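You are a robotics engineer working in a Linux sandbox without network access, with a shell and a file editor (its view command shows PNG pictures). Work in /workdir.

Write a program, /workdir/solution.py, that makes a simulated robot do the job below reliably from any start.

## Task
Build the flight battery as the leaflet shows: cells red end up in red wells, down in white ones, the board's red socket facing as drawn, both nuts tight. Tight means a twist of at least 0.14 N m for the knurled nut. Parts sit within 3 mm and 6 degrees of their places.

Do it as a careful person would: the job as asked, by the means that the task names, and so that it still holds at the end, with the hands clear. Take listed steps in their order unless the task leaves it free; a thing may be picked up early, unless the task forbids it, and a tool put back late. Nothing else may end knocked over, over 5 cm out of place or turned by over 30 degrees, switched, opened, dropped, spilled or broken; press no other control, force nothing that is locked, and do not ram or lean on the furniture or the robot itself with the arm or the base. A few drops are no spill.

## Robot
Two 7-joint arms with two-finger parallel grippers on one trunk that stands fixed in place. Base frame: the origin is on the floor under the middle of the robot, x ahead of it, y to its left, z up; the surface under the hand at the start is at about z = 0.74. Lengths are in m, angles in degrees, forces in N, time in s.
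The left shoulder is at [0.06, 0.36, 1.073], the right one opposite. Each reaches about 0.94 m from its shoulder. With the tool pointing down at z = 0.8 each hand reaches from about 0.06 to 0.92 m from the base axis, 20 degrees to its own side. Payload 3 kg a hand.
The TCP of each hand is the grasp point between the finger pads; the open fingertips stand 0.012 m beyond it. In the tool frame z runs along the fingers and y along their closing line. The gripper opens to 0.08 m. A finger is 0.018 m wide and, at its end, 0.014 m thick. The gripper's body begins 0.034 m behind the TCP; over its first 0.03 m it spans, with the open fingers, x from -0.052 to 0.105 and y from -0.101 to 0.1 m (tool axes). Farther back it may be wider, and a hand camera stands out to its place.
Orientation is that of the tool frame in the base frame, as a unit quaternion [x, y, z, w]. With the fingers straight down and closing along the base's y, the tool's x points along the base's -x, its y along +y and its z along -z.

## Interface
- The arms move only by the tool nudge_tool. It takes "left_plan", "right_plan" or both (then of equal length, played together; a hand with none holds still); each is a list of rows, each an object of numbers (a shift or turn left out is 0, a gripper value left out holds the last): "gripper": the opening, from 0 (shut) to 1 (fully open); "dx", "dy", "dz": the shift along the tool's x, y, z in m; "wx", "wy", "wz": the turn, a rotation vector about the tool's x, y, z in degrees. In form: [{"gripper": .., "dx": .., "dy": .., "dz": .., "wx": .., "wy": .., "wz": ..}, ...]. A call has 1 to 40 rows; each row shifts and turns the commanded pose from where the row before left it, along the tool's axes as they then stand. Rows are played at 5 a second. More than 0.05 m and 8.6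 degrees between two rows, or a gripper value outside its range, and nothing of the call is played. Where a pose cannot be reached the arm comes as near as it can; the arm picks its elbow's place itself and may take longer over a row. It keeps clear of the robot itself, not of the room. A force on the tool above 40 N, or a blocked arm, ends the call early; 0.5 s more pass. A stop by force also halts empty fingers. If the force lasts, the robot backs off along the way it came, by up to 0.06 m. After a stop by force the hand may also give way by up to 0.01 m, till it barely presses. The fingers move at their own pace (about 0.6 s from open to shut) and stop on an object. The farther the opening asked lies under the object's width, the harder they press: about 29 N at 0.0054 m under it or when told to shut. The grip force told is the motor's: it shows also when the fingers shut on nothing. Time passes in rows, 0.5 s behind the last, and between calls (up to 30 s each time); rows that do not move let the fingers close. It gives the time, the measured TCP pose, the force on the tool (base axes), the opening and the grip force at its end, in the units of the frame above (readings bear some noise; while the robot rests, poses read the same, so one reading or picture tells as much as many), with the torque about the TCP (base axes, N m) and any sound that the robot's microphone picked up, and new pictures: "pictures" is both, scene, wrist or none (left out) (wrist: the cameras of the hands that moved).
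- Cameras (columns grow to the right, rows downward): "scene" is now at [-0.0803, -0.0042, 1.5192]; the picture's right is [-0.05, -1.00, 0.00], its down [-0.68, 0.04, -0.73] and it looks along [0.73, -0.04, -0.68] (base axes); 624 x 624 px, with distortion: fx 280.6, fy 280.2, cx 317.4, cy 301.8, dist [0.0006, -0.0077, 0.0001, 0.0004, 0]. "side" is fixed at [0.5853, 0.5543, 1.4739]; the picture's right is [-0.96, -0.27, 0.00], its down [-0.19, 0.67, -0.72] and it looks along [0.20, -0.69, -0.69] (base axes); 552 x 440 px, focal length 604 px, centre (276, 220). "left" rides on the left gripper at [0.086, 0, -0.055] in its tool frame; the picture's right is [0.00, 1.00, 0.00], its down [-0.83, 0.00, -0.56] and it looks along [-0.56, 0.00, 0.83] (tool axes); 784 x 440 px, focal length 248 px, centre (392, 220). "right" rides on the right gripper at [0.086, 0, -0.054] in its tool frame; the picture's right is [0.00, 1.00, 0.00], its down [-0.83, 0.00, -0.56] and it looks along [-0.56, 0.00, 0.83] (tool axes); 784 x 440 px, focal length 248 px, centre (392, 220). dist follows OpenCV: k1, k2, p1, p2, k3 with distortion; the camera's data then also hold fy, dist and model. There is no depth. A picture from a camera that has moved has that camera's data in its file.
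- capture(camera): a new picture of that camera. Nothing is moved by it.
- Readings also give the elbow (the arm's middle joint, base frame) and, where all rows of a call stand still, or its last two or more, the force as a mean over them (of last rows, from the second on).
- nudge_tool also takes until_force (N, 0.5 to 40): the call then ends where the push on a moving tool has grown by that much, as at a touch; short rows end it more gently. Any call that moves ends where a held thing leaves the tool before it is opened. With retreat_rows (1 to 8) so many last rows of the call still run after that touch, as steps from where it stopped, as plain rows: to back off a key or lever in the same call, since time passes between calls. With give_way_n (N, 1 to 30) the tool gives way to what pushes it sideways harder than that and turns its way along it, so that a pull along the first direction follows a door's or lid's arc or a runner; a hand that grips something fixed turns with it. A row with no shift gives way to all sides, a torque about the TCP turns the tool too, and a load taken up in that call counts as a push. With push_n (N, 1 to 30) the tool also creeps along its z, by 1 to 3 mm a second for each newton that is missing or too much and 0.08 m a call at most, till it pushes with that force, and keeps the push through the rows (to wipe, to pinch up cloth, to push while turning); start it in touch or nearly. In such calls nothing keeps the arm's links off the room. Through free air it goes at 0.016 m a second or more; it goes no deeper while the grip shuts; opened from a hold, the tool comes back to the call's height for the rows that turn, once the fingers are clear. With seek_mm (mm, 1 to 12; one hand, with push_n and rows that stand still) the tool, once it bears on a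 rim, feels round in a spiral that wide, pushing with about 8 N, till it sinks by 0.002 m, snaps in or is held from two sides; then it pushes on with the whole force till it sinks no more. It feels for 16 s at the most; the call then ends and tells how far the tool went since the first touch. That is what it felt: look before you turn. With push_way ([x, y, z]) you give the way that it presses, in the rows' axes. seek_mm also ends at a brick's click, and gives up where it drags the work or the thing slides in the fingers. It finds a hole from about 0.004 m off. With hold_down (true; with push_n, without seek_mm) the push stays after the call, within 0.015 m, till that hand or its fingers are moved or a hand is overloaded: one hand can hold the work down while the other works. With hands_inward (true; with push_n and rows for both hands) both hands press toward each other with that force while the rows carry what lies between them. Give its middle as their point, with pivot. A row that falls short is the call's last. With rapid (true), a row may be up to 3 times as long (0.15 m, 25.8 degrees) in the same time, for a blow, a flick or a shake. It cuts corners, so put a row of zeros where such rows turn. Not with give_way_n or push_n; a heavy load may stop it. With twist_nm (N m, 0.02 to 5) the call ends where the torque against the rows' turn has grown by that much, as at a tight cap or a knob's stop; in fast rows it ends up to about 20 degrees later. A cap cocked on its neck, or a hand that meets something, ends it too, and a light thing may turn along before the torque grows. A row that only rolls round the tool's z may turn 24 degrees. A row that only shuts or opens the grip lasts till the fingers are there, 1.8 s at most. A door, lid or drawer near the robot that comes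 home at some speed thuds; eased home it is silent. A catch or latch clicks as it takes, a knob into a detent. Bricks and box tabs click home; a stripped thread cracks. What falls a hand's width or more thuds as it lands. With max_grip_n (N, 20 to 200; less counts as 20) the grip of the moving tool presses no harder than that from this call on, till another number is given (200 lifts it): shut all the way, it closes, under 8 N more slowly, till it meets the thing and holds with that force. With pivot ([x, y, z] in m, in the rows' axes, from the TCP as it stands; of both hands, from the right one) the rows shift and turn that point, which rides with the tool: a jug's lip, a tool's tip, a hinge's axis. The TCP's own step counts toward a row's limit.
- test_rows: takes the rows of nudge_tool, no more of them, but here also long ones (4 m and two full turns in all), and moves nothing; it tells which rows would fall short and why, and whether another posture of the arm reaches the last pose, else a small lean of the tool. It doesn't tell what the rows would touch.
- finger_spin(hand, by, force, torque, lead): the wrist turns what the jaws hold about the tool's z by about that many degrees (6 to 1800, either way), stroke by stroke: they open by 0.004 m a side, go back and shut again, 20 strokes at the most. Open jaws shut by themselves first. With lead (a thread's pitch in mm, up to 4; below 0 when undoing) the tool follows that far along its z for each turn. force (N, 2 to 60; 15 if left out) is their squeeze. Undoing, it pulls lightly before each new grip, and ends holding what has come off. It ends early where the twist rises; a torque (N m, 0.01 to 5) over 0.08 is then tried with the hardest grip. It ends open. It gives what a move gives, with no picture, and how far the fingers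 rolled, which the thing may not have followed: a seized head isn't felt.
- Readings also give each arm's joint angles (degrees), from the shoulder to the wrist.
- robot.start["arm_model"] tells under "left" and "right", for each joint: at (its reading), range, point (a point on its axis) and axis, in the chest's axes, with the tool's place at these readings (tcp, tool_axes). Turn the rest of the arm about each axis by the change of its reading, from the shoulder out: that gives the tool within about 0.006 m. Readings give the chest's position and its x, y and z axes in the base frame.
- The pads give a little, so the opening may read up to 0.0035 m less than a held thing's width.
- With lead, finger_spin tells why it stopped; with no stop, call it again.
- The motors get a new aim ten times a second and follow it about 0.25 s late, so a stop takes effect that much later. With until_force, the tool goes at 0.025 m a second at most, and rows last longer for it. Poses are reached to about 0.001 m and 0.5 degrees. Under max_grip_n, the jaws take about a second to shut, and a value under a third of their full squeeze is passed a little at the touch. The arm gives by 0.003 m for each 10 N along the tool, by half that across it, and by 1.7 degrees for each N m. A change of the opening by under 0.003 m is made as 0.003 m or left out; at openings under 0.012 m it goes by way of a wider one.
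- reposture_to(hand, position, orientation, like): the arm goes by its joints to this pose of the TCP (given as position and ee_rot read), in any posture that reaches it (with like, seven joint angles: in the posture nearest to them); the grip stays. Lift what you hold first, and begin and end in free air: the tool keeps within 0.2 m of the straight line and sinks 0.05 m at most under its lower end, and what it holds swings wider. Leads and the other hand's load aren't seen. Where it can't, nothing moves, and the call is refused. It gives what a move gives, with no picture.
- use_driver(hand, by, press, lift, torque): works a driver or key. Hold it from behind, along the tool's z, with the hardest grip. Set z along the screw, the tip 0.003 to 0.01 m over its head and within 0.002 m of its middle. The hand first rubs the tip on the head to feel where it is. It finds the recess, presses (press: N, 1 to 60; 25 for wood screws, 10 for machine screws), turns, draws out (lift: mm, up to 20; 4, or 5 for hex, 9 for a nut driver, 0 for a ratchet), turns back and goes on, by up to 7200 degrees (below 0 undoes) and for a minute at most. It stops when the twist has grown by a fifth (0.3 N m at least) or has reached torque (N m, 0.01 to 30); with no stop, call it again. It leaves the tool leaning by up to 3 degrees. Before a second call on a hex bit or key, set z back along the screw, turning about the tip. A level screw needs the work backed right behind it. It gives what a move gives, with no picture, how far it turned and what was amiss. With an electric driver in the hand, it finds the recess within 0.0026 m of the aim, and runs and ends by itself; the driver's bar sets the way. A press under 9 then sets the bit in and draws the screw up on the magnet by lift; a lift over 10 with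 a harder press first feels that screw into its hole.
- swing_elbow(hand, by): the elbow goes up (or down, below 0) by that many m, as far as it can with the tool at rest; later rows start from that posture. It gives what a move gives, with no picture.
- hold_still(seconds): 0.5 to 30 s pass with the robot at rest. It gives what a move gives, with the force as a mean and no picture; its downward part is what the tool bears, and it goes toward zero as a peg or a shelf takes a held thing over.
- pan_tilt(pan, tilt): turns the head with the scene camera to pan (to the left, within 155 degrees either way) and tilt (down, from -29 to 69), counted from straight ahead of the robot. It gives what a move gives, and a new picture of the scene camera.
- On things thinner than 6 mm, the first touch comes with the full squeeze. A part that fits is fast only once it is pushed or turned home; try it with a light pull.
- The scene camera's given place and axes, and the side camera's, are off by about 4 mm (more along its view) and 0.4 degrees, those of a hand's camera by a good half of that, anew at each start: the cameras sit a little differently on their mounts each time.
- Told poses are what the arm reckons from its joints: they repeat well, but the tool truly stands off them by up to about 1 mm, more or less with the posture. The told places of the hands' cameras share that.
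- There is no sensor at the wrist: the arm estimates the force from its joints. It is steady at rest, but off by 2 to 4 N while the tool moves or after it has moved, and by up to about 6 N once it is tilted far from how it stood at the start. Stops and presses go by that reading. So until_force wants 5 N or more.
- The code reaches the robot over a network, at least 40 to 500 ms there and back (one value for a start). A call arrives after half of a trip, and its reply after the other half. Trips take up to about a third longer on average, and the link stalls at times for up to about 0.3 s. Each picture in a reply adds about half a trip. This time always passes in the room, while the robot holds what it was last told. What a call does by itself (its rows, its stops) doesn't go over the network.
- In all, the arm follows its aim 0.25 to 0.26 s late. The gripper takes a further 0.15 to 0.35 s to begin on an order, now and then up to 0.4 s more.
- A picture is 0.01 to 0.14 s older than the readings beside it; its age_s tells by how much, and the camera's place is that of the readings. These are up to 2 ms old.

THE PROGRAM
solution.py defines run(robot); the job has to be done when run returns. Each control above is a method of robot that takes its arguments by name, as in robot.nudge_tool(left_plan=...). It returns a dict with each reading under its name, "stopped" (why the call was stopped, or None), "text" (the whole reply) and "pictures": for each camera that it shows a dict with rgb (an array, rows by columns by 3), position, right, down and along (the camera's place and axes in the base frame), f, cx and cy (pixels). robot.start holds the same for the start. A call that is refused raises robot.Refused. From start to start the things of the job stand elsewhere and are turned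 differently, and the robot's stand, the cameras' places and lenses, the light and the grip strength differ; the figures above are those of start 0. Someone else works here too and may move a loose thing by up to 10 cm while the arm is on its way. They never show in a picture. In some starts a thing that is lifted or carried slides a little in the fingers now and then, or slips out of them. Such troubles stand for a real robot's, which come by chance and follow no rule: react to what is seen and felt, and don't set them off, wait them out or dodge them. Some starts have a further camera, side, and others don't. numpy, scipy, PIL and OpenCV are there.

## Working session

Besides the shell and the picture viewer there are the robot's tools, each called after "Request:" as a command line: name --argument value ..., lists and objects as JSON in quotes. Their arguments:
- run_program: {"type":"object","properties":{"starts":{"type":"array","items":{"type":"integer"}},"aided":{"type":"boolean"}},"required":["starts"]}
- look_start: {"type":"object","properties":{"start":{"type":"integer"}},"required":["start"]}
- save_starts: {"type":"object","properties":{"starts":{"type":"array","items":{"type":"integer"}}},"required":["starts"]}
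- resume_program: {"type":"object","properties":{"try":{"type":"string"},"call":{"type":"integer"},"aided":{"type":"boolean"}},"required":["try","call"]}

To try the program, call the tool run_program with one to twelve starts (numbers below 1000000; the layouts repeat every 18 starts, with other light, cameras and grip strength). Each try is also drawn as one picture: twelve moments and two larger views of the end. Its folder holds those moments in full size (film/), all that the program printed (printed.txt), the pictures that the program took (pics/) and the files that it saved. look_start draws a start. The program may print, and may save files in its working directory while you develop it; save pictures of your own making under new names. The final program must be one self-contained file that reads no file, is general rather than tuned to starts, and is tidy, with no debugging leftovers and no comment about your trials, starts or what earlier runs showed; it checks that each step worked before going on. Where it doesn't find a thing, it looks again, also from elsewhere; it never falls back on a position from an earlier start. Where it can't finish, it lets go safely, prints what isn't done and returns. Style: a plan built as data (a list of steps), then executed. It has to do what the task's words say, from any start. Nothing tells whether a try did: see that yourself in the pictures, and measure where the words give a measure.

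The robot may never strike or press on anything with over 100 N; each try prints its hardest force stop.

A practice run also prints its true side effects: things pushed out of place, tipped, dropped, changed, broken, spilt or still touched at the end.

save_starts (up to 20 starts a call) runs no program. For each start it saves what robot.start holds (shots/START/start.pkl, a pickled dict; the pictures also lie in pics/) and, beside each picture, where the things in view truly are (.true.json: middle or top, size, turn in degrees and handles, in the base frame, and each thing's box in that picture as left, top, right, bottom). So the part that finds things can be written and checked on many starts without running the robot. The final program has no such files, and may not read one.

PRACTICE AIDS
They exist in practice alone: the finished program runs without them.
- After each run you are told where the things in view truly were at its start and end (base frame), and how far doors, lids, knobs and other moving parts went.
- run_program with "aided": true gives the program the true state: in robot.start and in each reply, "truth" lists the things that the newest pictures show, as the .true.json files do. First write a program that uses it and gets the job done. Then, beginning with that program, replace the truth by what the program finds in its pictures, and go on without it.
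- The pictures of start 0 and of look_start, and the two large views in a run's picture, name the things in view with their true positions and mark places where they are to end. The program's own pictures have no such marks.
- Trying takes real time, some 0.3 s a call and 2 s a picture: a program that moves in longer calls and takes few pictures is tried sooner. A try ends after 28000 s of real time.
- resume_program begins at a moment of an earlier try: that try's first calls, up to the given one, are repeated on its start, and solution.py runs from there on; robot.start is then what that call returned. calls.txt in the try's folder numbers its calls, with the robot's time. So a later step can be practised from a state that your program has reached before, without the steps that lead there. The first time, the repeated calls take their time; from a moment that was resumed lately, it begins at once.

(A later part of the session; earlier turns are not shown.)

Request:
run_program --starts '[170,171,174,175,176,177,178,179,180,181,182,183]'

```text
start 170: the program ran to its end; ended at 682 s after 328 calls; force stops 0; side effects: none; picture: runs/053_start170/film.png
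truly, at the start (base frame, m): 
truly, at the end (base frame, m): pack base middle [0.626, 0.0, 0.78], turned 89.0 degrees; flight cell middle [0.644, 0.024, 0.777], turned -111.0 degrees; flight cell middle [0.609, -0.023, 0.777], turned -61.0 degrees; flight cell middle [0.644, -0.024, 0.777], turned -42.0 degrees; flight cell middle [0.609, 0.0, 0.777], turned 10.0 degrees; flight cell middle [0.644, 0.0, 0.777], turned 73.0 degrees; flight cell middle [0.609, 0.024, 0.777], turned -138.0 degrees; cell spacer middle [0.627, 0.0, 0.805], turned 89.0 degrees; contact board middle [0.627, 0.0, 0.82], turned 89.0 degrees; knurled nut middle [0.627, 0.048, 0.82], turned -13.0 degrees; knurled nut middle [0.626, -0.048, 0.82], turned 159.0 degrees; receiver middle [0.72, -0.425, 0.767], turned -90.0 degrees; timer cover middle [0.725, -0.6, 0.78], turned -90.0 degrees; card holder middle [0.72, -0.425, 0.747], turned -90.0 degrees; cell holder middle [0.719, 0.26, 0.748], turned -82.0 degrees
328 The flight battery is built.

start 171: the program ran to its end; ended at 933 s after 424 calls; force stops 0; side effects: none; picture: runs/053_start171/film.png
truly, at the start (base frame, m): 
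truly, at the end (base frame, m): pack base middle [0.617, 0.005, 0.78], turned -108.0 degrees; flight cell middle [0.608, 0.034, 0.777], turned -62.0 degrees; flight cell middle [0.641, 0.023, 0.777], turned -73.0 degrees; flight cell middle [0.626, -0.023, 0.777], turned 135.0 degrees; flight cell middle [0.593, -0.012, 0.777], turned -16.0 degrees; flight cell middle [0.6, 0.011, 0.777], turned 78.0 degrees; flight cell middle [0.633, 0.0, 0.777], turned 128.0 degrees; cell spacer middle [0.617, 0.006, 0.805], turned 72.0 degrees; contact board middle [0.617, 0.006, 0.82], turned -108.0 degrees; knurled nut middle [0.631, 0.051, 0.82], turned 45.0 degrees; knurled nut middle [0.602, -0.04, 0.819], turned 24.0 degrees; receiver middle [0.72, -0.475, 0.767], turned -90.0 degrees; card holder middle [0.72, -0.475, 0.747], turned -90.0 degrees; timer cover middle [0.725, -0.65, 0.78], turned -90.0 degrees
34 cell red end up in the well at (24, -17.5): the cell slipped out of the left hand
118 cell red end down in the well at (24, 17.5): the cell slipped out of the left hand
161 spacer: the spacer slipped out of the right hand
178 spacer: the fingers missed the spacer
424 The flight battery is built.

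start 174: the program ran to its end; ended at 720 s after 336 calls; force stops 0; side effects: none; picture: runs/053_start174/film.png
truly, at the start (base frame, m): pack base middle [0.603, -0.043, 0.78], turned -93.0 degrees; flight cell middle [0.663, 0.146, 0.776], turned -66.0 degrees; flight cell middle [0.679, 0.107, 0.776], turned -16.0 degrees; flight cell middle [0.701, 0.163, 0.776], turned 34.0 degrees; flight cell middle [0.718, 0.124, 0.776], turned 84.0 degrees; flight cell middle [0.739, 0.18, 0.776], turned 134.0 degrees; flight cell middle [0.756, 0.141, 0.776], turned -176.0 degrees; cell spacer middle [0.842, -0.338, 0.746], turned -89.0 degrees; contact board middle [0.782, -0.087, 0.748], turned -81.0 degrees; knurled nut middle [0.589, -0.287, 0.746], turned -150.0 degrees; knurled nut middle [0.674, -0.291, 0.746], turned 126.0 degrees; cell holder middle [0.709, 0.144, 0.748], turned -66.0 degrees; receiver middle [0.72, -0.525, 0.767], turned -90.0 degrees; card holder middle [0.72, -0.525, 0.747], turned -90.0 degrees
truly, at the end (base frame, m): pack base middle [0.632, -0.014, 0.78], turned -84.0 degrees; flight cell middle [0.652, -0.036, 0.777], turned 104.0 degrees; flight cell middle [0.647, 0.011, 0.777], turned -39.0 degrees; flight cell middle [0.65, -0.012, 0.777], turned -34.0 degrees; flight cell middle [0.618, -0.04, 0.777], turned 106.0 degrees; flight cell middle [0.615, -0.016, 0.777], turned 110.0 degrees; flight cell middle [0.612, 0.007, 0.777], turned 114.0 degrees; cell spacer middle [0.632, -0.015, 0.806], turned -84.0 degrees; contact board middle [0.632, -0.015, 0.82], turned -84.0 degrees; knurled nut middle [0.627, 0.033, 0.82], turned 174.0 degrees; knurled nut middle [0.637, -0.062, 0.82], turned -170.0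 degrees; receiver middle [0.72, -0.525, 0.767], turned -90.0 degrees; card holder middle [0.72, -0.525, 0.747], turned -90.0 degrees; timer cover middle [0.725, -0.7, 0.78], turned -90.0 degrees
336 The flight battery is built.

start 175: the program ran to its end; ended at 1005 s after 392 calls; force stops 0; side effects: none; picture: runs/053_start175/film.png
truly, at the start (base frame, m): 
truly, at the end (base frame, m): pack base middle [0.719, -0.094, 0.78], turned 97.0 degrees; flight cell middle [0.699, -0.072, 0.777], turned 129.0 degrees; flight cell middle [0.736, -0.091, 0.777], turned 21.0 degrees; flight cell middle [0.702, -0.096, 0.777], turned -74.0 degrees; flight cell middle [0.739, -0.115, 0.777], turned 19.0 degrees; flight cell middle [0.705, -0.12, 0.777], turned 98.0 degrees; flight cell middle [0.733, -0.068, 0.777], turned 154.0 degrees; cell spacer middle [0.719, -0.094, 0.805], turned -83.0 degrees; contact board middle [0.719, -0.094, 0.82], turned 97.0 degrees; knurled nut middle [0.713, -0.046, 0.82], turned 121.0 degrees; knurled nut middle [0.725, -0.142, 0.819], turned -43.0 degrees; receiver middle [0.72, -0.475, 0.767], turned -90.0 degrees; card holder middle [0.72, -0.475, 0.747], turned -90.0 degrees; timer cover middle [0.725, -0.65, 0.78], turned -90.0 degrees; cell holder middle [0.724, 0.205, 0.748], turned -80.0 degrees
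22 cell red end up in the well at (-24, -17.5): the cell slipped out of the left hand
41 cell red end up in the well at (-24, -17.5): the fingers met something on their way to the cell
72 cell red end up in the well at (24, -17.5): the cell slipped out of the left hand
92 cell red end up in the well at (0, 17.5): the fingers met something on their way to the cell
392 The flight battery is built.

start 176: the program ran to its end; ended at 835 s after 326 calls; force stops 0; side effects: none; picture: runs/053_start176/film.png
truly, at the start (base frame, m): 
truly, at the end (base frame, m): pack base middle [0.627, -0.016, 0.78], turned -87.0 degrees; flight cell middle [0.609, 0.007, 0.777], turned 131.0 degrees; flight cell middle [0.61, -0.017, 0.777], turned -101.0 degrees; flight cell middle [0.611, -0.041, 0.777], turned -116.0 degrees; flight cell middle [0.645, -0.015, 0.777], turned -5.0 degrees; flight cell middle [0.643, 0.009, 0.777], turned 79.0 degrees; flight cell middle [0.646, -0.039, 0.777], turned -112.0 degrees; cell spacer middle [0.628, -0.016, 0.805], turned -87.0 degrees; contact board middle [0.628, -0.016, 0.82], turned -87.0 degrees; knurled nut middle [0.63, -0.064, 0.819], turned -173.0 degrees; knurled nut middle [0.625, 0.032, 0.82], turned 143.0 degrees; receiver middle [0.72, -0.525, 0.767], turned -90.0 degrees; card holder middle [0.72, -0.525, 0.747], turned -90.0 degrees; timer cover middle [0.725, -0.7, 0.78], turned -90.0 degrees
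326 The flight battery is built.

start 177: the program ran to its end; ended at 738 s after 326 calls; force stops 0; side effects: none; picture: runs/053_start177/film.png
truly, at the start (base frame, m): 
truly, at the end (base frame, m): pack base middle [0.627, 0.073, 0.78], turned 92.0 degrees; flight cell middle [0.644, 0.097, 0.777], turned -143.0 degrees; flight cell middle [0.645, 0.073, 0.777], turned -75.0 degrees; flight cell middle [0.609, 0.096, 0.777], turned 29.0 degrees; flight cell middle [0.61, 0.072, 0.777], turned 13.0 degrees; flight cell middle [0.611, 0.048, 0.777], turned 60.0 degrees; flight cell middle [0.646, 0.049, 0.777], turned 36.0 degrees; cell spacer middle [0.627, 0.073, 0.805], turned 92.0 degrees; contact board middle [0.627, 0.072, 0.82], turned 92.0 degrees; knurled nut middle [0.626, 0.121, 0.82], turned -84.0 degrees; knurled nut middle [0.629, 0.025, 0.82], turned -148.0 degrees; receiver middle [0.72, -0.425, 0.767], turned -90.0 degrees; timer cover middle [0.725, -0.6, 0.78], turned -90.0 degrees; card holder middle [0.72, -0.425, 0.747], turned -90.0 degrees; cell holder middle [0.739, 0.214, 0.748], turned -97.0 degrees
326 The flight battery is built.

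start 178: the program ran to its end; ended at 844 s after 389 calls; force stops 0; side effects: none; picture: runs/053_start178/film.png
truly, at the start (base frame, m): pack base middle [0.601, -0.149, 0.78], turned -82.0 degrees; flight cell middle [0.591, 0.095, 0.776], turned -15.0 degrees; flight cell middle [0.632, 0.084, 0.776], turned 35.0 degrees; flight cell middle [0.602, 0.135, 0.776], turned 85.0 degrees; flight cell middle [0.642, 0.125, 0.776], turned 135.0 degrees; flight cell middle [0.612, 0.176, 0.776], turned -175.0 degrees; flight cell middle [0.653, 0.165, 0.776], turned -125.0 degrees; cell spacer middle [0.903, -0.156, 0.746], turned -63.0 degrees; contact board middle [0.665, -0.035, 0.748], turned 120.0 degrees; knurled nut middle [0.759, -0.258, 0.746], turned -71.0 degrees; knurled nut middle [0.75, -0.208, 0.746], turned -42.0 degrees; cell holder middle [0.622, 0.13, 0.748], turned -15.0 degrees
truly, at the end (base frame, m): pack base middle [0.539, -0.033, 0.78], turned -87.0 degrees; flight cell middle [0.555, -0.008, 0.777], turned 28.0 degrees; flight cell middle [0.521, -0.034, 0.777], turned 8.0 degrees; flight cell middle [0.52, -0.01, 0.777], turned 59.0 degrees; flight cell middle [0.522, -0.058, 0.777], turned 123.0 degrees; flight cell middle [0.557, -0.056, 0.777], turned 84.0 degrees; flight cell middle [0.556, -0.032, 0.777], turned -167.0 degrees; cell spacer middle [0.538, -0.033, 0.805], turned -87.0 degrees; contact board middle [0.538, -0.033, 0.82], turned -87.0 degrees; knurled nut middle [0.541, -0.081, 0.819], turned -108.0 degrees; knurled nut middle [0.536, 0.015, 0.82], turned -50.0 degrees; cell holder middle [0.622, 0.13, 0.748], turned -15.0 degrees
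56 cell red end down in the well at (0, -17.5): the cell slipped out of the left hand
118 cell red end down in the well at (24, 17.5): the cell slipped out of the right hand
389 The flight battery is built.

start 179: the program ran to its end; ended at 895 s after 347 calls; force stops 0; side effects: none; picture: runs/053_start179/film.png
truly, at the start (base frame, m): pack base middle [0.81, 0.132, 0.78], turned -87.0 degrees; flight cell middle [0.612, 0.291, 0.772], turned -128.0 degrees; flight cell middle [0.759, 0.314, 0.776], turned -45.0 degrees; flight cell middle [0.804, 0.353, 0.776], turned 5.0 degrees; flight cell middle [0.8, 0.311, 0.776], turned 55.0 degrees; flight cell middle [0.846, 0.349, 0.776], turned 105.0 degrees; flight cell middle [0.842, 0.308, 0.776], turned 155.0 degrees; cell spacer middle [0.639, 0.172, 0.746], turned -104.0 degrees; contact board middle [0.653, -0.016, 0.748], turned -90.0 degrees; knurled nut middle [0.681, -0.175, 0.746], turned -77.0 degrees; knurled nut middle [0.653, -0.216, 0.746], turned -175.0 degrees; receiver middle [0.72, -0.325, 0.767], turned -90.0 degrees; card holder middle [0.72, -0.325, 0.747], turned -90.0 degrees; cell holder middle [0.802, 0.332, 0.748], turned -95.0 degrees; timer cover middle [0.725, -0.5, 0.78], turned -90.0 degrees
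truly, at the end (base frame, m): pack base middle [0.768, -0.001, 0.78], turned -85.0 degrees; flight cell middle [0.748, 0.021, 0.777], turned -167.0 degrees; flight cell middle [0.751, -0.003, 0.777], turned -85.0 degrees; flight cell middle [0.752, -0.027, 0.777], turned -124.0 degrees; flight cell middle [0.785, 0.001, 0.777], turned -1.0 degrees; flight cell middle [0.783, 0.024, 0.777], turned 81.0 degrees; flight cell middle [0.788, -0.023, 0.777], turned -140.0 degrees; cell spacer middle [0.768, -0.001, 0.805], turned -85.0 degrees; contact board middle [0.768, -0.001, 0.82], turned -85.0 degrees; knurled nut middle [0.772, -0.049, 0.819], turned -130.0 degrees; knurled nut middle [0.764, 0.047, 0.82], turned 75.0 degrees; timer cover middle [0.725, -0.5, 0.78], turned -90.0 degrees; receiver middle [0.72, -0.325, 0.767], turned -90.0 degrees; card holder middle [0.72, -0.325, 0.747], turned -90.0 degrees; cell holder middle [0.802, 0.332, 0.748], turned -95.0 degrees; lap timer leaflet middle [1.014, -0.5, 0.873], turned -90.0 degrees
87 cell red end down in the well at (24, 17.5): the right hand can't put the cell in as it holds it
347 The flight battery is built.

start 180: the program ran to its end; ended at 877 s after 345 calls; force stops 0; side effects: none; picture: runs/053_start180/film.png
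truly, at the start (base frame, m): 
truly, at the end (base frame, m): pack base middle [0.626, 0.224, 0.78], turned 94.0 degrees; flight cell middle [0.641, 0.249, 0.777], turned -77.0 degrees; flight cell middle [0.61, 0.199, 0.777], turned -28.0 degrees; flight cell middle [0.645, 0.201, 0.777], turned -36.0 degrees; flight cell middle [0.608, 0.222, 0.777], turned 117.0 degrees; flight cell middle [0.643, 0.225, 0.777], turned 107.0 degrees; flight cell middle [0.606, 0.247, 0.777], turned 167.0 degrees; cell spacer middle [0.626, 0.224, 0.806], turned -86.0 degrees; contact board middle [0.626, 0.224, 0.82], turned 94.0 degrees; knurled nut middle [0.629, 0.176, 0.82], turned -100.0 degrees; knurled nut middle [0.622, 0.272, 0.82], turned -34.0 degrees; receiver middle [0.72, -0.425, 0.767], turned -90.0 degrees; timer cover middle [0.725, -0.6, 0.78], turned -90.0 degrees; card holder middle [0.72, -0.425, 0.747], turned -90.0 degrees
84 cell red end down in the well at (24, 17.5): the right hand can't put the cell in as it holds it
345 The flight battery is built.

start 181: the program ran to its end; ended at 695 s after 335 calls; force stops 0; side effects: none; picture: runs/053_start181/film.png
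truly, at the start (base frame, m): pack base middle [0.584, -0.148, 0.78], turned -87.0 degrees; flight cell middle [0.592, 0.131, 0.772], turned -107.0 degrees; flight cell middle [0.727, 0.078, 0.776], turned -35.0 degrees; flight cell middle [0.765, 0.123, 0.776], turned 15.0 degrees; flight cell middle [0.769, 0.082, 0.776], turned 65.0 degrees; flight cell middle [0.807, 0.127, 0.776], turned 115.0 degrees; flight cell middle [0.81, 0.085, 0.776], turned 165.0 degrees; cell spacer middle [0.817, -0.363, 0.746], turned -118.0 degrees; contact board middle [0.755, -0.176, 0.748], turned -100.0 degrees; knurled nut middle [0.673, -0.404, 0.746], turned -98.0 degrees; knurled nut middle [0.651, -0.14, 0.746], turned -93.0 degrees; cell holder middle [0.767, 0.103, 0.748], turned -85.0 degrees
truly, at the end (base frame, m): pack base middle [0.634, 0.001, 0.78], turned -82.0 degrees; flight cell middle [0.613, 0.022, 0.777], turned -113.0 degrees; flight cell middle [0.617, -0.002, 0.777], turned -41.0 degrees; flight cell middle [0.62, -0.026, 0.777], turned -22.0 degrees; flight cell middle [0.651, 0.003, 0.777], turned 16.0 degrees; flight cell middle [0.647, 0.027, 0.777], turned 85.0 degrees; flight cell middle [0.654, -0.02, 0.777], turned -87.0 degrees; cell spacer middle [0.634, 0.001, 0.805], turned -82.0 degrees; contact board middle [0.634, 0.0, 0.82], turned -82.0 degrees; knurled nut middle [0.641, -0.047, 0.819], turned -116.0 degrees; knurled nut middle [0.627, 0.048, 0.82], turned -104.0 degrees; receiver middle [0.72, -0.525, 0.767], turned -90.0 degrees; card holder middle [0.72, -0.525, 0.747], turned -90.0 degrees; timer cover middle [0.725, -0.7, 0.78], turned -90.0 degrees
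335 The flight battery is built.

start 182: the program ran to its end; ended at 758 s after 326 calls; force stops 0; side effects: none; picture: runs/053_start182/film.png
truly, at the start (base frame, m): pack base middle [0.631, -0.038, 0.78], turned 138.0 degrees; flight cell middle [0.752, 0.134, 0.776], turned -69.0 degrees; flight cell middle [0.767, 0.095, 0.776], turned -19.0 degrees; flight cell middle [0.791, 0.15, 0.776], turned 31.0 degrees; flight cell middle [0.806, 0.11, 0.776], turned 81.0 degrees; flight cell middle [0.83, 0.165, 0.776], turned 131.0 degrees; flight cell middle [0.846, 0.126, 0.776], turned -179.0 degrees; cell spacer middle [0.797, -0.016, 0.746], turned -96.0 degrees; contact board middle [0.737, -0.311, 0.748], turned 10.0 degrees; knurled nut middle [0.631, -0.238, 0.746], turned -96.0 degrees; knurled nut middle [0.579, -0.236, 0.746], turned -33.0 degrees; receiver middle [0.72, -0.525, 0.767], turned -90.0 degrees; card holder middle [0.72, -0.525, 0.747], turned -90.0 degrees
truly, at the end (base frame, m): pack base middle [0.626, -0.004, 0.78], turned 96.0 degrees; flight cell middle [0.646, -0.026, 0.777], turned -119.0 degrees; flight cell middle [0.643, -0.002, 0.777], turned -42.0 degrees; flight cell middle [0.64, 0.022, 0.777], turned -21.0 degrees; flight cell middle [0.609, -0.006, 0.777], turned 13.0 degrees; flight cell middle [0.611, -0.029, 0.777], turned 81.0 degrees; flight cell middle [0.606, 0.018, 0.777], turned -85.0 degrees; cell spacer middle [0.626, -0.004, 0.805], turned -83.0 degrees; contact board middle [0.626, -0.004, 0.82], turned 97.0 degrees; knurled nut middle [0.621, 0.044, 0.819], turned -163.0 degrees; knurled nut middle [0.631, -0.051, 0.82], turned -55.0 degrees; receiver middle [0.72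, -0.525, 0.767], turned -90.0 degrees; card holder middle [0.72, -0.525, 0.747], turned -90.0 degrees; timer cover middle [0.725, -0.7, 0.78], turned -90.0 degrees
326 The flight battery is built.

start 183: the program ran to its end; ended at 883 s after 394 calls; force stops 0; side effects: none; picture: runs/053_start183/film.png
truly, at the start (base frame, m): pack base middle [0.787, -0.146, 0.78], turned 11.0 degrees; flight cell middle [0.559, 0.038, 0.772], turned 50.0 degrees; flight cell middle [0.744, 0.13, 0.776], turned -53.0 degrees; flight cell middle [0.795, 0.161, 0.776], turned -3.0 degrees; flight cell middle [0.785, 0.121, 0.776], turned 47.0 degrees; flight cell middle [0.835, 0.152, 0.776], turned 97.0 degrees; flight cell middle [0.826, 0.111, 0.776], turned 147.0 degrees; cell spacer middle [0.813, -0.314, 0.746], turned 125.0 degrees; contact board middle [0.734, 0.022, 0.748], turned -169.0 degrees; knurled nut middle [0.617, -0.196, 0.746], turned -105.0 degrees; knurled nut middle [0.66, -0.261, 0.746], turned 164.0 degrees; cell holder middle [0.79, 0.141, 0.748], turned -103.0 degrees; receiver middle [0.72, -0.525, 0.767], turned -90.0 degrees; card holder middle [0.72, -0.525, 0.747], turned -90.0 degrees
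truly, at the end (base frame, m): pack base middle [0.705, -0.121, 0.78], turned 107.0 degrees; flight cell middle [0.729, -0.139, 0.777], turned 68.0 degrees; flight cell middle [0.722, -0.116, 0.777], turned -66.0 degrees; flight cell middle [0.715, -0.093, 0.777], turned -107.0 degrees; flight cell middle [0.689, -0.126, 0.777], turned 19.0 degrees; flight cell middle [0.682, -0.104, 0.777], turned -160.0 degrees; flight cell middle [0.696, -0.149, 0.777], turned -49.0 degrees; cell spacer middle [0.705, -0.121, 0.805], turned 107.0 degrees; contact board middle [0.705, -0.121, 0.82], turned 107.0 degrees; knurled nut middle [0.719, -0.167, 0.82], turned -108.0 degrees; knurled nut middle [0.692, -0.075, 0.819], turned 125.0 degrees; receiver middle [0.72, -0.525, 0.767], turned -90.0 degrees; card holder middle [0.72, -0.525, 0.747], turned -90.0 degrees; timer cover middle [0.725, -0.7, 0.78], turned -90.0 degrees
83 cell red end down in the well at (-24, 17.5): the cell doesn't go home
85 cell red end down in the well at (-24, 17.5): the cell slipped out of the left hand
126 cell red end down in the well at (24, 17.5): the fingers missed the cell
394 The flight battery is built.
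```

```bash
cd /workdir; ls; ls src dev; wc -l src/*.py; cat dev/build.sh
```

```text
dev
pics
runs
shots
solution.py
src
start0
view
dev:
allstarts.py
base0.py
base1.py
build.sh
cal.py
collect.py
crop.py
data.py
e1.py
e2.py
e3.py
e4.py
e5.py
e6.py
e7.py
e8.py
e9.py
ed.py
explore1.py
fcal.py
lib.py
logger.py
mont.py
n.sh
nutlib.py
resume.py
rim.py
rim2.py
src_v1
st.py
survey_exp.py
t1.py
t10.py
t11.py
t12.py
t13.py
t14.py
t15.py
t2.py
t20.py
t21.py
t22.py
t23.py
t24.py
t25.py
t26.py
t27.py
t28.py
t29.py
t3.py
t30.py
t31.py
t32.py
t33.py
t34.py
t35.py
t36.py
t37.py
t38.py
t39.py
t4.py
t40.py
t41.py
t42.py
t43.py
t44.py
t45.py
t46.py
t47.py
t48.py
t49.py
t5.py
t50.py
t51.py
t52.py
t53.py
t54.py
t55.py
t56.py
t57.py
t58.py
t59.py
t6.py
t60.py
t61.py
t62.py
t63.py
t64.py
t65.py
t66.py
t67.py
t68.py
t69.py
t7.py
t70.py
t71.py
t72.py
t73.py
t74.py
t75.py
t8.py
t9.py
vt.py
wrap.py

src:
a_geometry.py
b_models.py
c_vision.py
d_bench.py
e_arms.py
f_planning.py
g_job.py
h_plan.py
   91 src/a_geometry.py
  242 src/b_models.py
  335 src/c_vision.py
  288 src/d_bench.py
  118 src/e_arms.py
  271 src/f_planning.py
  442 src/g_job.py
   67 src/h_plan.py
 1854 total
#!/bin/sh
cd /workdir
if [ "$1" = final ]; then cat src/[a-z]_*.py > solution.py; else cat src/[a-z]_*.py dev/wrap.py > solution.py; [ -n "$1" ] && echo "$1" >> solution.py; fi
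python3 -c "import solution"
```

```bash
cd /workdir; cat src/h_plan.py; cat src/g_job.py | head -420
```

```text
# -------------------------------------------------------------------- plan

@dataclass(frozen=True)
class Step:
    """One step of the plan: an action of the job, with its arguments."""
    name: str
    action: object
    arguments: tuple = ()


def cell_step(x, y):
    way_up = "up" if WELLS[x, y] == "red" else "down"
    place = shift(x * MM, y * MM, (WELL_FLOOR + CELL_END) * MM) @ turn("x", 0 if way_up == "up" else 180)
    return Step(f"cell red end {way_up} in the well at ({x:g}, {y:g})", Job.mount,
                (Seat("cell", place, (0, 180), WELL_TOP - WELL_FLOOR),))


def nut_step(number, stud):
    place = shift(stud * MM, 0, THREAD_START * MM)
    seat = Seat("nut", place, (0, 90, 180, 270), STUD_TOP - THREAD_START, THREAD_START - NUT_SEAT)
    return Step(f"screw nut {number} on", Job.screw_on, (seat,))


PLAN = [
    Step("find the parts", Job.survey),
    Step("set up the base", Job.set_up_base),
    Step("make room around the base", Job.make_room),
    *(cell_step(*well) for colour in ("red", "white") for well in WELLS if WELLS[well] == colour),
    Step("spacer", Job.mount, (Seat("spacer", shift(z=SPACER_SEAT * MM), (0, 180), STUD_TOP - SPACER_SEAT),)),
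    # Unturned, the board has its red socket over the row with two red wells, as the leaflet draws it.
    Step("board", Job.mount, (Seat("board", shift(z=BOARD_SEAT * MM), (0,), STUD_TOP - BOARD_SEAT),)),
    *(nut_step(number, stud) for number, stud in enumerate(STUDS, 1)),
    # Nut 1 is tightened last, so that the board is not drawn askew.
    Step("turn nut 1 down to the board", Job.turn_nut, (STUDS[0], SEATING_TURN, 0)),
    Step("tighten nut 2", Job.turn_nut, (STUDS[1], FULL_TURN, 3)),
    Step("tighten nut 1", Job.turn_nut, (STUDS[0], FULL_TURN, 3)),
    Step("hands clear", Job.stand_clear),
]
ATTEMPTS = 10


def carry_out(job, step):
    """Does a step; after a setback it frees the hands, looks at the table anew and tries again."""
    job.bench.tried = []
    for attempt in range(ATTEMPTS):
        try:
            if attempt:
                job.let_go()
                job.survey()
            step.action(job, *step.arguments)
            return True
        except (Setback, job.arms.robot.Refused) as trouble:
            print(f"{step.name}: {trouble}")
    return False


def run(robot):
    job = Job(robot)
    for number, step in enumerate(PLAN):
        if not carry_out(job, step):
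            with contextlib.suppress(Setback, robot.Refused):
                job.let_go()
            print("Not done:", "; ".join(step.name for step in PLAN[number:]))
            return
    print("The flight battery is built.")


# --------------------------------------------------------------------- job

SURVEYS = (((0.53, 0.20, 1.08, -10), (0.70, 0.18, 1.08, -5), (0.58, 0.32, 1.07, 0)),
           ((0.50, 0.14, 1.05, 5), (0.62, 0.15, 1.06, 10), (0.72, 0.30, 1.07, 5)))
TOUCH = 7.0         # newtons
AIMS = ((0, 0), (0, 0), (1.1, 0), (-1.1, 0), (0, 1.1), (0, -1.1), (2.2, 0), (-2.2, 0))     # millimetres
THREAD_PITCH = 0.0007
LONG_STROKE, SHORT_STROKE = 270, 64
RUN_DOWN = 7        # long strokes; they leave a nut just above the board
SEATING_TURN, FULL_TURN = 2200, 2400    # from the start of a nut's thread: to the board, and beyond tight
MOST_STROKES = 40   # short ones in one attempt
TIGHT_GRIP = 40     # newtons; the pads slip on a nut before its thread can strip
TWIST = 0.16        # newton metres that a tight nut has to withstand


def roll_rows(degrees, lead=THREAD_PITCH):
    """Rows that roll the tool about its fingers and let it follow the thread."""
    count = int(abs(degrees) / 23) + 1
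    return [{"wz": degrees / count, "dz": lead * degrees / count / 360}] * count


class Job:
    """The actions that the plan is made of."""

    def __init__(self, robot):
        self.arms, self.bench = Arms(robot), Bench()
        self.held = dict.fromkeys(HANDS)
        self.strokes = dict.fromkeys(STUDS, 0)  # the long strokes begun on each nut
        self.turned = dict.fromkeys(STUDS, 0)   # how far each nut is known to have been turned

    # ---- moving

    def move(self, hand, *way, stride=0.04, opening=None, **options):
        """Goes through the poses of the way; with until_force, tells whether a touch ended it."""
        rows = self.arms.rows(hand, way, min(stride, 0.016) if self.held[hand] else stride)
        if opening is not None:
            rows[0] |= jaws(opening)
        stopped = self.arms.play({hand: rows}, **options)
        self.check_hold(hand)
        if stopped and "until_force" not in options:
            raise Setback(f"the {hand} arm was stopped: {self.arms.reply['stopped']}")
        tool = self.arms.tool(hand)
        if not stopped and (distance(tool, way[-1]) > 0.005 or angle_between(tool, way[-1]) > 4):
            if tool[2, 3] > HOVER + 0.06:
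                self.arms.unwind(hand, downward((0.52, 0.25 * SIDE[hand], 1.08)))
            raise Setback(f"the {hand} arm fell short")
        return stopped

    def feel(self, hand, goal, what):
        """Goes gently to a goal where nothing should be in the way."""
        start = self.arms.tool(hand)
        if self.move(hand, goal, stride=0.005, until_force=TOUCH + 2):
            self.move(hand, start, stride=0.01)
            raise Setback(f"the fingers met something on their way to the {what}")

    def check_hold(self, hand):
        """Makes sure that the hand still has its part."""
        part = self.held[hand]
        if part and "left the tool" in (self.arms.reply["stopped"] or ""):
            self.arms.play({hand: [STILL] * 5})
        if part and self.arms.opening(hand) < min(grip.width for grip in part.rest.grips) * MM / 2:
            self.held[hand] = None
            raise Setback(f"the {part.name} slipped out of the {hand} hand")

    def set_jaws(self, hand, opening):
        self.arms.play({hand: [jaws(opening)]})

    def shut_on(self, hand, width, what, **options):
        """Shuts the jaws, and opens them again if there is nothing of that width between them."""
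        opening = self.arms.opening(hand)
        self.arms.play({hand: [jaws(0)]}, **options)
        if abs(self.arms.opening(hand) - width * MM) > 0.003:
            self.set_jaws(hand, min(opening, FULL_OPENING))
            raise Setback(f"the fingers missed the {what}")

    def travel(self, hand, goal, opening=None, **options):
        """Goes up, across and down to the goal, clear of all that is known."""
        width = max(opening or 0, self.arms.opening(hand))
        way = route(self.bench, hand, self.arms.tool(hand), goal, width, self.held[hand])
        if way is None:
            raise Setback(f"no clear way for the {hand} hand")
        if opening is not None:
            self.move(hand, way.pop(0))
        self.move(hand, *way, opening=opening, **options)

    def rise(self, hand, **options):
        tool = self.arms.tool(hand)
        self.move(hand, lifted(tool, max(HOVER, tool[2, 3] + 0.035)), stride=0.015, **options)

    def park(self, hand):
        goal = parking(self.bench, hand)
        if distance(self.arms.tool(hand), goal) > 0.02:
            self.travel(hand, goal)
        if self.arms.twisted(hand):
            self.arms.unwind(hand, goal)

    # ---- looking

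    def view(self, hand):
        view, part = self.arms.view(hand), self.held[hand]
        return view.behind([(part.solids, view.tool @ part.pose)]) if part else view

    def look_around(self, stops):
        """Views from both hands at these stops, each given as the left hand's x, y, z and pitch."""
        views = []
        for x, y, z, pitch in stops:
            goals = {hand: downward((x, y * SIDE[hand], z), 0, pitch) for hand in HANDS}
            plans = {hand: self.arms.rows(hand, [lifted(self.arms.tool(hand), z), goals[hand]]) for hand in HANDS}
            for rows in plans.values():
                rows[-1] |= jaws(FULL_OPENING)
            if self.arms.play({hand: rows + [STILL] * 2 for hand, rows in plans.items()}, look=True):
                raise Setback(f"the arms were stopped: {self.arms.reply['stopped']}")
            self.arms.calibrate()
            views += [self.arms.view(hand) for hand in HANDS]
        return views

    def survey(self):
        """Finds all parts, from further places if one is missing."""
        views = []
        for stops in SURVEYS:
            views += self.look_around(stops)
            self.bench.read(views)
            if not self.bench.missing():
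                break
        self.stand_clear()
        if not self.bench.named("base"):
            raise Setback("the base is nowhere to be seen")
        self.bench.mapped = self.bench.mapped or not self.bench.missing()

    def locate(self, part, hand):
        """Corrects the pose of a resting part by the hand's latest picture."""
        seen, was = self.bench.look_for(part, self.view(hand)), part.pose
        if seen.quality < SEEN:
            raise Setback(f"the {part.name} is not where it was")
        same_rest = seen.rest is part.rest
        part.rest, part.pose, part.askew = seen.rest, seen.pose, seen.askew
        if distance(was, part.pose) > 0.015 or not same_rest:
            raise Setback(f"the {part.name} has moved")

    def measure(self, hand):
        """Corrects how the held part sits in the hand by the latest picture."""
        view, part = self.arms.view(hand), self.held[hand]

        def fitted(slide, spread):
            axes = np.abs(part.pose[:3, :3].T)
            return fit([view], part.solids, view.tool @ shift(z=slide * MM) @ part.pose,
                       (*axes @ spread[:3], *axes @ spread[3:]), self.bench.things(), NEAR_REACHES)

        result = fitted(0, (1, 0.3, 0.4, 0.4, 0.7, 1.5))
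        if result.quality < 0.8:
            slid = best_of(fitted(slide, (3, 0.5, 3, 1.5, 4, 2)) for slide in (0, 4, 8, 12, -4))
            sunk = apply(inverse(view.tool), slid.pose[:3, 3])[2] - part.pose[2, 3] > 2.5 * MM
            if slid.quality > result.quality + 0.08 and (sunk or result.quality < 0.6):
                result = slid
        if result.quality < 0.4:
            raise Setback(f"the {part.name} has shifted in the {hand} hand")
        part.pose = inverse(view.tool) @ result.pose

    # ---- handling

    def choose(self, parts, place, turns):
        """The best grasp of one of the parts, first of all of one that has fallen onto the pack."""
        fallen = [part for part in parts if self.bench.on_pack(part.pose)]
        for some in (fallen, [part for part in parts if part not in fallen]):
            if grasp := best_grasp(self.bench, some, place, turns):
                return grasp
        self.bench.tried += [part.pose for part in parts]
        raise Setback("there is no such part that can be taken")

    def approach(self, grasp):
        self.park(other(grasp.hand))
        self.travel(grasp.hand, grasp.poised, grasp.grip.opening * MM, look=True)
        self.locate(grasp.part, grasp.hand)

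    def pick(self, parts, place, turns):
        """Takes one of the parts in a way that suits the place where it is to go; gives the grasp."""
        grasp = self.choose(parts, place, turns)
        if grasp.part.askew:
            self.approach(grasp)
            grasp = self.choose([grasp.part], place, turns)
        hand, part = grasp.hand, grasp.part
        self.bench.tried.append(grasp.tool)
        self.approach(grasp)
        self.move(hand, grasp.poised)
        self.feel(hand, grasp.tool, part.name)
        self.shut_on(hand, grasp.grip.width, part.name)
        self.bench.parts.remove(part)
        self.take(hand, part, grasp.tool)
        return grasp

    def take(self, hand, part, tool):
        """Notes a part as held; the fingers have drawn it to their middle along their closing line."""
        now = self.arms.tool(hand)
        part.pose = shift(y=-apply(inverse(now), tool[:3, 3])[1]) @ inverse(now) @ part.pose
        self.held[hand], part.askew = part, False

    def release(self, hand):
        """Lets go; gives the part, with its pose in the base frame."""
        part, self.held[hand] = self.held[hand], None
        part.pose = self.arms.tool(hand) @ part.pose
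        self.set_jaws(hand, min(self.arms.opening(hand) + 0.0045, FULL_OPENING))
        return part

    def lower(self, hand):
        """Lowers the held part till it touches, and leaves it there."""
        tool = self.arms.tool(hand)
        self.move(hand, raised(tool, TABLE - tool[2, 3]), stride=0.004, until_force=TOUCH)
        self.bench.parts.append(self.release(hand))
        self.rise(hand)

    def set_down(self, hand, places, turns):
        """Puts the held part on the table, in the first of the places that the hand can serve."""
        part, obstacles = self.held[hand], self.bench.obstacles()
        for place in places:
            cost, final = best_placing(hand, part, part.pose, self.arms.opening(hand), raised(place, 0.006),
                                       turns, obstacles)
            if cost < np.inf:
                self.travel(hand, raised(final @ inverse(part.pose), 0.02))
                self.lower(hand)
                return
        raise Setback(f"no room to set the {part.name} down")

    def relocate(self, part, places):
        """Takes a resting part to one of the places, and looks whether it has got there."""
        hand = self.pick([part], places[0], (0, 180)).hand
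        self.set_down(hand, places, (0, 180))
        self.move(hand, raised(self.arms.tool(hand), 0.02), look=True)
        self.locate(part, hand)

    def put_aside(self, hand):
        """Puts the held part down where there is room, the way up that is easiest; failing that, where it is."""
        part = self.held[hand]
        if part.rest is ON_RIM:     # it is let go aslant, and falls flat
            part.pose = part.pose @ turn("y", -21)
        if part is not self.bench.pack:
            part.rest = easiest_rest(part)
        places = [place for _, place in free_places(self.bench, part, (90,))]
        try:
            self.set_down(hand, places[:60], (0, 180) if part.rest.period else ALL_ROUND[::2])
        except Setback:
            if not self.held[hand]:
                raise
            self.lower(hand)

    def hand_over(self, giver):
        """Passes the held part to the other hand, which takes it from its free side."""
        taker, part = other(giver), self.held[giver]
        catch, poses = CATCHES[part.name], handover_poses(self.bench, giver, part)
        if poses is None:
            raise Setback(f"no room to turn the {part.name} over")
        giving, taking = poses
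        hold = apply(inverse(giving @ part.pose), taking[:3, 3])
        self.travel(giver, downward(giving[:3, 3]))     # leaning over at arm's length would flip the wrist
        self.travel(giver, giving, look=True)
        self.measure(giver)
        frame = self.arms.tool(giver) @ part.pose
        taking[:3, 3] = apply(frame, hold)
        self.travel(taker, taking @ shift(z=-0.07), catch.opening * MM)
        self.check_hold(giver)
        self.feel(taker, taking, part.name)
        self.shut_on(taker, catch.width, part.name)
        self.held[giver], part.pose = None, frame
        self.take(taker, part, taking)
        part.rest = easiest_rest(part)
        self.set_jaws(giver, min(self.arms.opening(giver) + 0.022, FULL_OPENING))
        self.move(giver, self.arms.tool(giver) @ shift(z=-0.07), stride=0.02)
        self.park(giver)
        return taker

    def insert(self, hand, seat):
        """Lowers the held part onto its seat, aiming by the hand's camera."""
        part, pack = self.held[hand], self.bench.pack
        cost, final = best_placing(hand, part, part.pose, self.arms.opening(hand), pack.pose @ seat.place,
                                   seat.turns, self.bench.obstacles())
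        if cost == np.inf:
            raise Setback(f"the {hand} hand can't put the {part.name} in as it holds it")
        place = inverse(pack.pose) @ final

        def above(height, aim=(0, 0)):
            tool = raised(pack.pose @ place @ inverse(part.pose), height * MM)
            return pose(turn("z", heading(tool[:3, 1]) - 90)[:3, :2] @ aim * MM) @ tool

        def look_again():
            self.measure(hand)
            self.locate(pack, hand)

        over_studs = STUD_TOP + 14 - lowest(part.solids, place) / MM
        self.travel(hand, above(over_studs), look=True)
        look_again()
        self.move(hand, above(over_studs))
        for aim in AIMS:
            self.move(hand, above(seat.entry + 6), stride=0.005, until_force=TOUCH + 2, look=True)
            look_again()
            self.move(hand, above(seat.entry + 3, aim), above(-3, aim), stride=0.003, until_force=TOUCH)
            # A nut is not lifted again: once it has found the thread, it would take the pack along.
            if seat.thread or self.arms.tool(hand)[2, 3] < above(seat.entry / 3)[2, 3]:
                return
        raise Setback(f"the {part.name} doesn't go home")

    def seated(self, hand, seat):
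        """Whether the hand's latest picture shows the seat's part in its place; notes it either way."""
        bench = self.bench
        bench.fill(seat)
        try:
            self.locate(bench.pack, hand)
        finally:
            bench.fill(seat, False)
        place, others = bench.pack.pose @ seat.place, bench.things(*bench.named(seat.name))
        starts = [raised(place, -depth * MM) for depth in np.arange(0, seat.thread + 1, 2)]
        seen = best_of(fit([self.view(hand)], seat.model, at, (0.6, 0.6, 1, 1, 1, 1), others) for at in starts)
        x, y, z = (seen.pose - place)[:3, 3] / MM
        if seen.quality < SEEN or seen.count < 12 or np.hypot(x, y) > 2.5 or not -seat.thread - 2 < z < 2:
            return False
        bench.parts = [part for part in bench.parts if part is bench.pack or distance(part.pose, place) > 0.01]
        bench.fill(seat)
        return True

    def inspect(self, seat):
        """Looks whether a part has come to sit on the seat."""
        spot = apply(self.bench.pack.pose, (*seat.place[:2, 3], (STUD_TOP + 45) * MM))
        hand = "left" if spot[1] > 0 else "right"
        self.park(other(hand))
        self.travel(hand, downward(spot), 0.06, look=True)
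        return self.seated(hand, seat)

    # ---- the steps

    def set_up_base(self):
        """Moves the base to where both hands can work on it."""
        base, spot = self.bench.pack, work_spot(self.bench)
        if spot is None:
            raise Setback("no room to work on the base")
        if spot is not base.pose:
            self.relocate(base, [spot])

    def make_room(self):
        """Moves the parts that go on last away from the base, where they lie too near it."""
        bench = self.bench
        for part in bench.named("spacer") + bench.named("board") + bench.named("nut"):
            if part.rest in RESTS and bench.on_pack(part.pose, ELBOW_ROOM):
                places = [place for _, place in free_places(bench, part, (90,))]
                if places := [place for place in places if not bench.on_pack(place, ELBOW_ROOM + 0.015)]:
                    self.relocate(part, places[:60])

    def mount(self, seat):
        """Fetches a part and puts it on its seat, unless it has got there in an earlier attempt."""
        if self.bench.tried and self.inspect(seat):
            return
        grasp = self.pick(self.bench.named(seat.name), self.bench.pack.pose @ seat.place, seat.turns)
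        hand = grasp.hand
        if grasp.part.rest in OVERTURNED:
            self.hand_over(hand)
        if grasp.grip.makeshift:
            raise Setback(f"the {seat.name} has to be set down and taken anew")
        while seat.name == "cell" and handovers_needed(self.held[hand].pose, seat.place):
            hand = self.hand_over(hand)
        self.insert(hand, seat)
        self.release(hand)
        self.rise(hand, look=True)
        if not self.seated(hand, seat):
            raise Setback(f"the {seat.name} is not in its place")

    def screw_on(self, seat):
        """Puts a nut on its stud and turns it down in long strokes, while it still runs freely."""
        self.mount(seat)
        pack, stud = self.bench.pack, round(seat.place[0, 3] / MM)
        hand, _ = nut_turner(pack.pose, stud)

        def start(height=0.0):
            yaw = unwound_yaw(hand, apply(pack.pose, seat.place[:3, 3])) + 135
            return raised(over_nut(pack.pose, stud, yaw), height)

        self.park(other(hand))
        self.travel(hand, start(0.035), 0.03, look=True)
        self.locate(pack, hand)
        self.move(hand, start(0.035))
        self.feel(hand, start(0.002), "nut")
        while self.strokes[stud] < RUN_DOWN:
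            self.move(hand, start(0.002), start())
            self.shut_on(hand, NUT_WIDTH, "nut")
            self.strokes[stud] += 1
            rows = [*roll_rows(LONG_STROKE), STILL, jaws(0.03), *roll_rows(-LONG_STROKE, 0)]
            self.arms.play({hand: rows}, look=True)
            self.locate(pack, hand)
            self.turned[stud] += LONG_STROKE
        self.rise(hand)

    def turn_nut(self, stud, least, tests):
        """Turns a nut at least so far, and on until it withstands so many tests of its tightness in a row.

        The other hand holds the pack by the other nut.
        """
        pack = self.bench.pack
        turner, _ = nut_turner(pack.pose, stud)
        self.park(turner)
        for hand, x, pitch, twist in ((other(turner), -stud, -45, 180), (turner, stud, 0, 32)):
            def goal(height=0.0):
                return raised(over_nut(pack.pose, x, nut_turner(pack.pose, stud)[1] + twist, pitch), height)

            self.travel(hand, goal(0.035), 0.034, look=True)
            self.locate(pack, hand)
            self.move(hand, goal(0.035))
            self.feel(hand, goal(), "nut")
            self.shut_on(hand, NUT_WIDTH, "nut", max_grip_n=TIGHT_GRIP)
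        start = self.arms.tool(turner)

        def stroke(rows, **options):
            stopped = self.arms.play({turner: rows}, **options)
            angle = rotation_between(start, self.arms.tool(turner))[2]
            self.arms.play({turner: [jaws(0.03), *roll_rows(-angle, 0), STILL]})
            self.move(turner, start)
            self.shut_on(turner, NUT_WIDTH, "nut")
            return stopped

        for _ in range(MOST_STROKES):
            stroke(roll_rows(SHORT_STROKE))
            self.turned[stud] += SHORT_STROKE
            if self.turned[stud] >= least and all(stroke([{"wz": 3.0}] * 8, twist_nm=TWIST) for _ in range(tests)):
```

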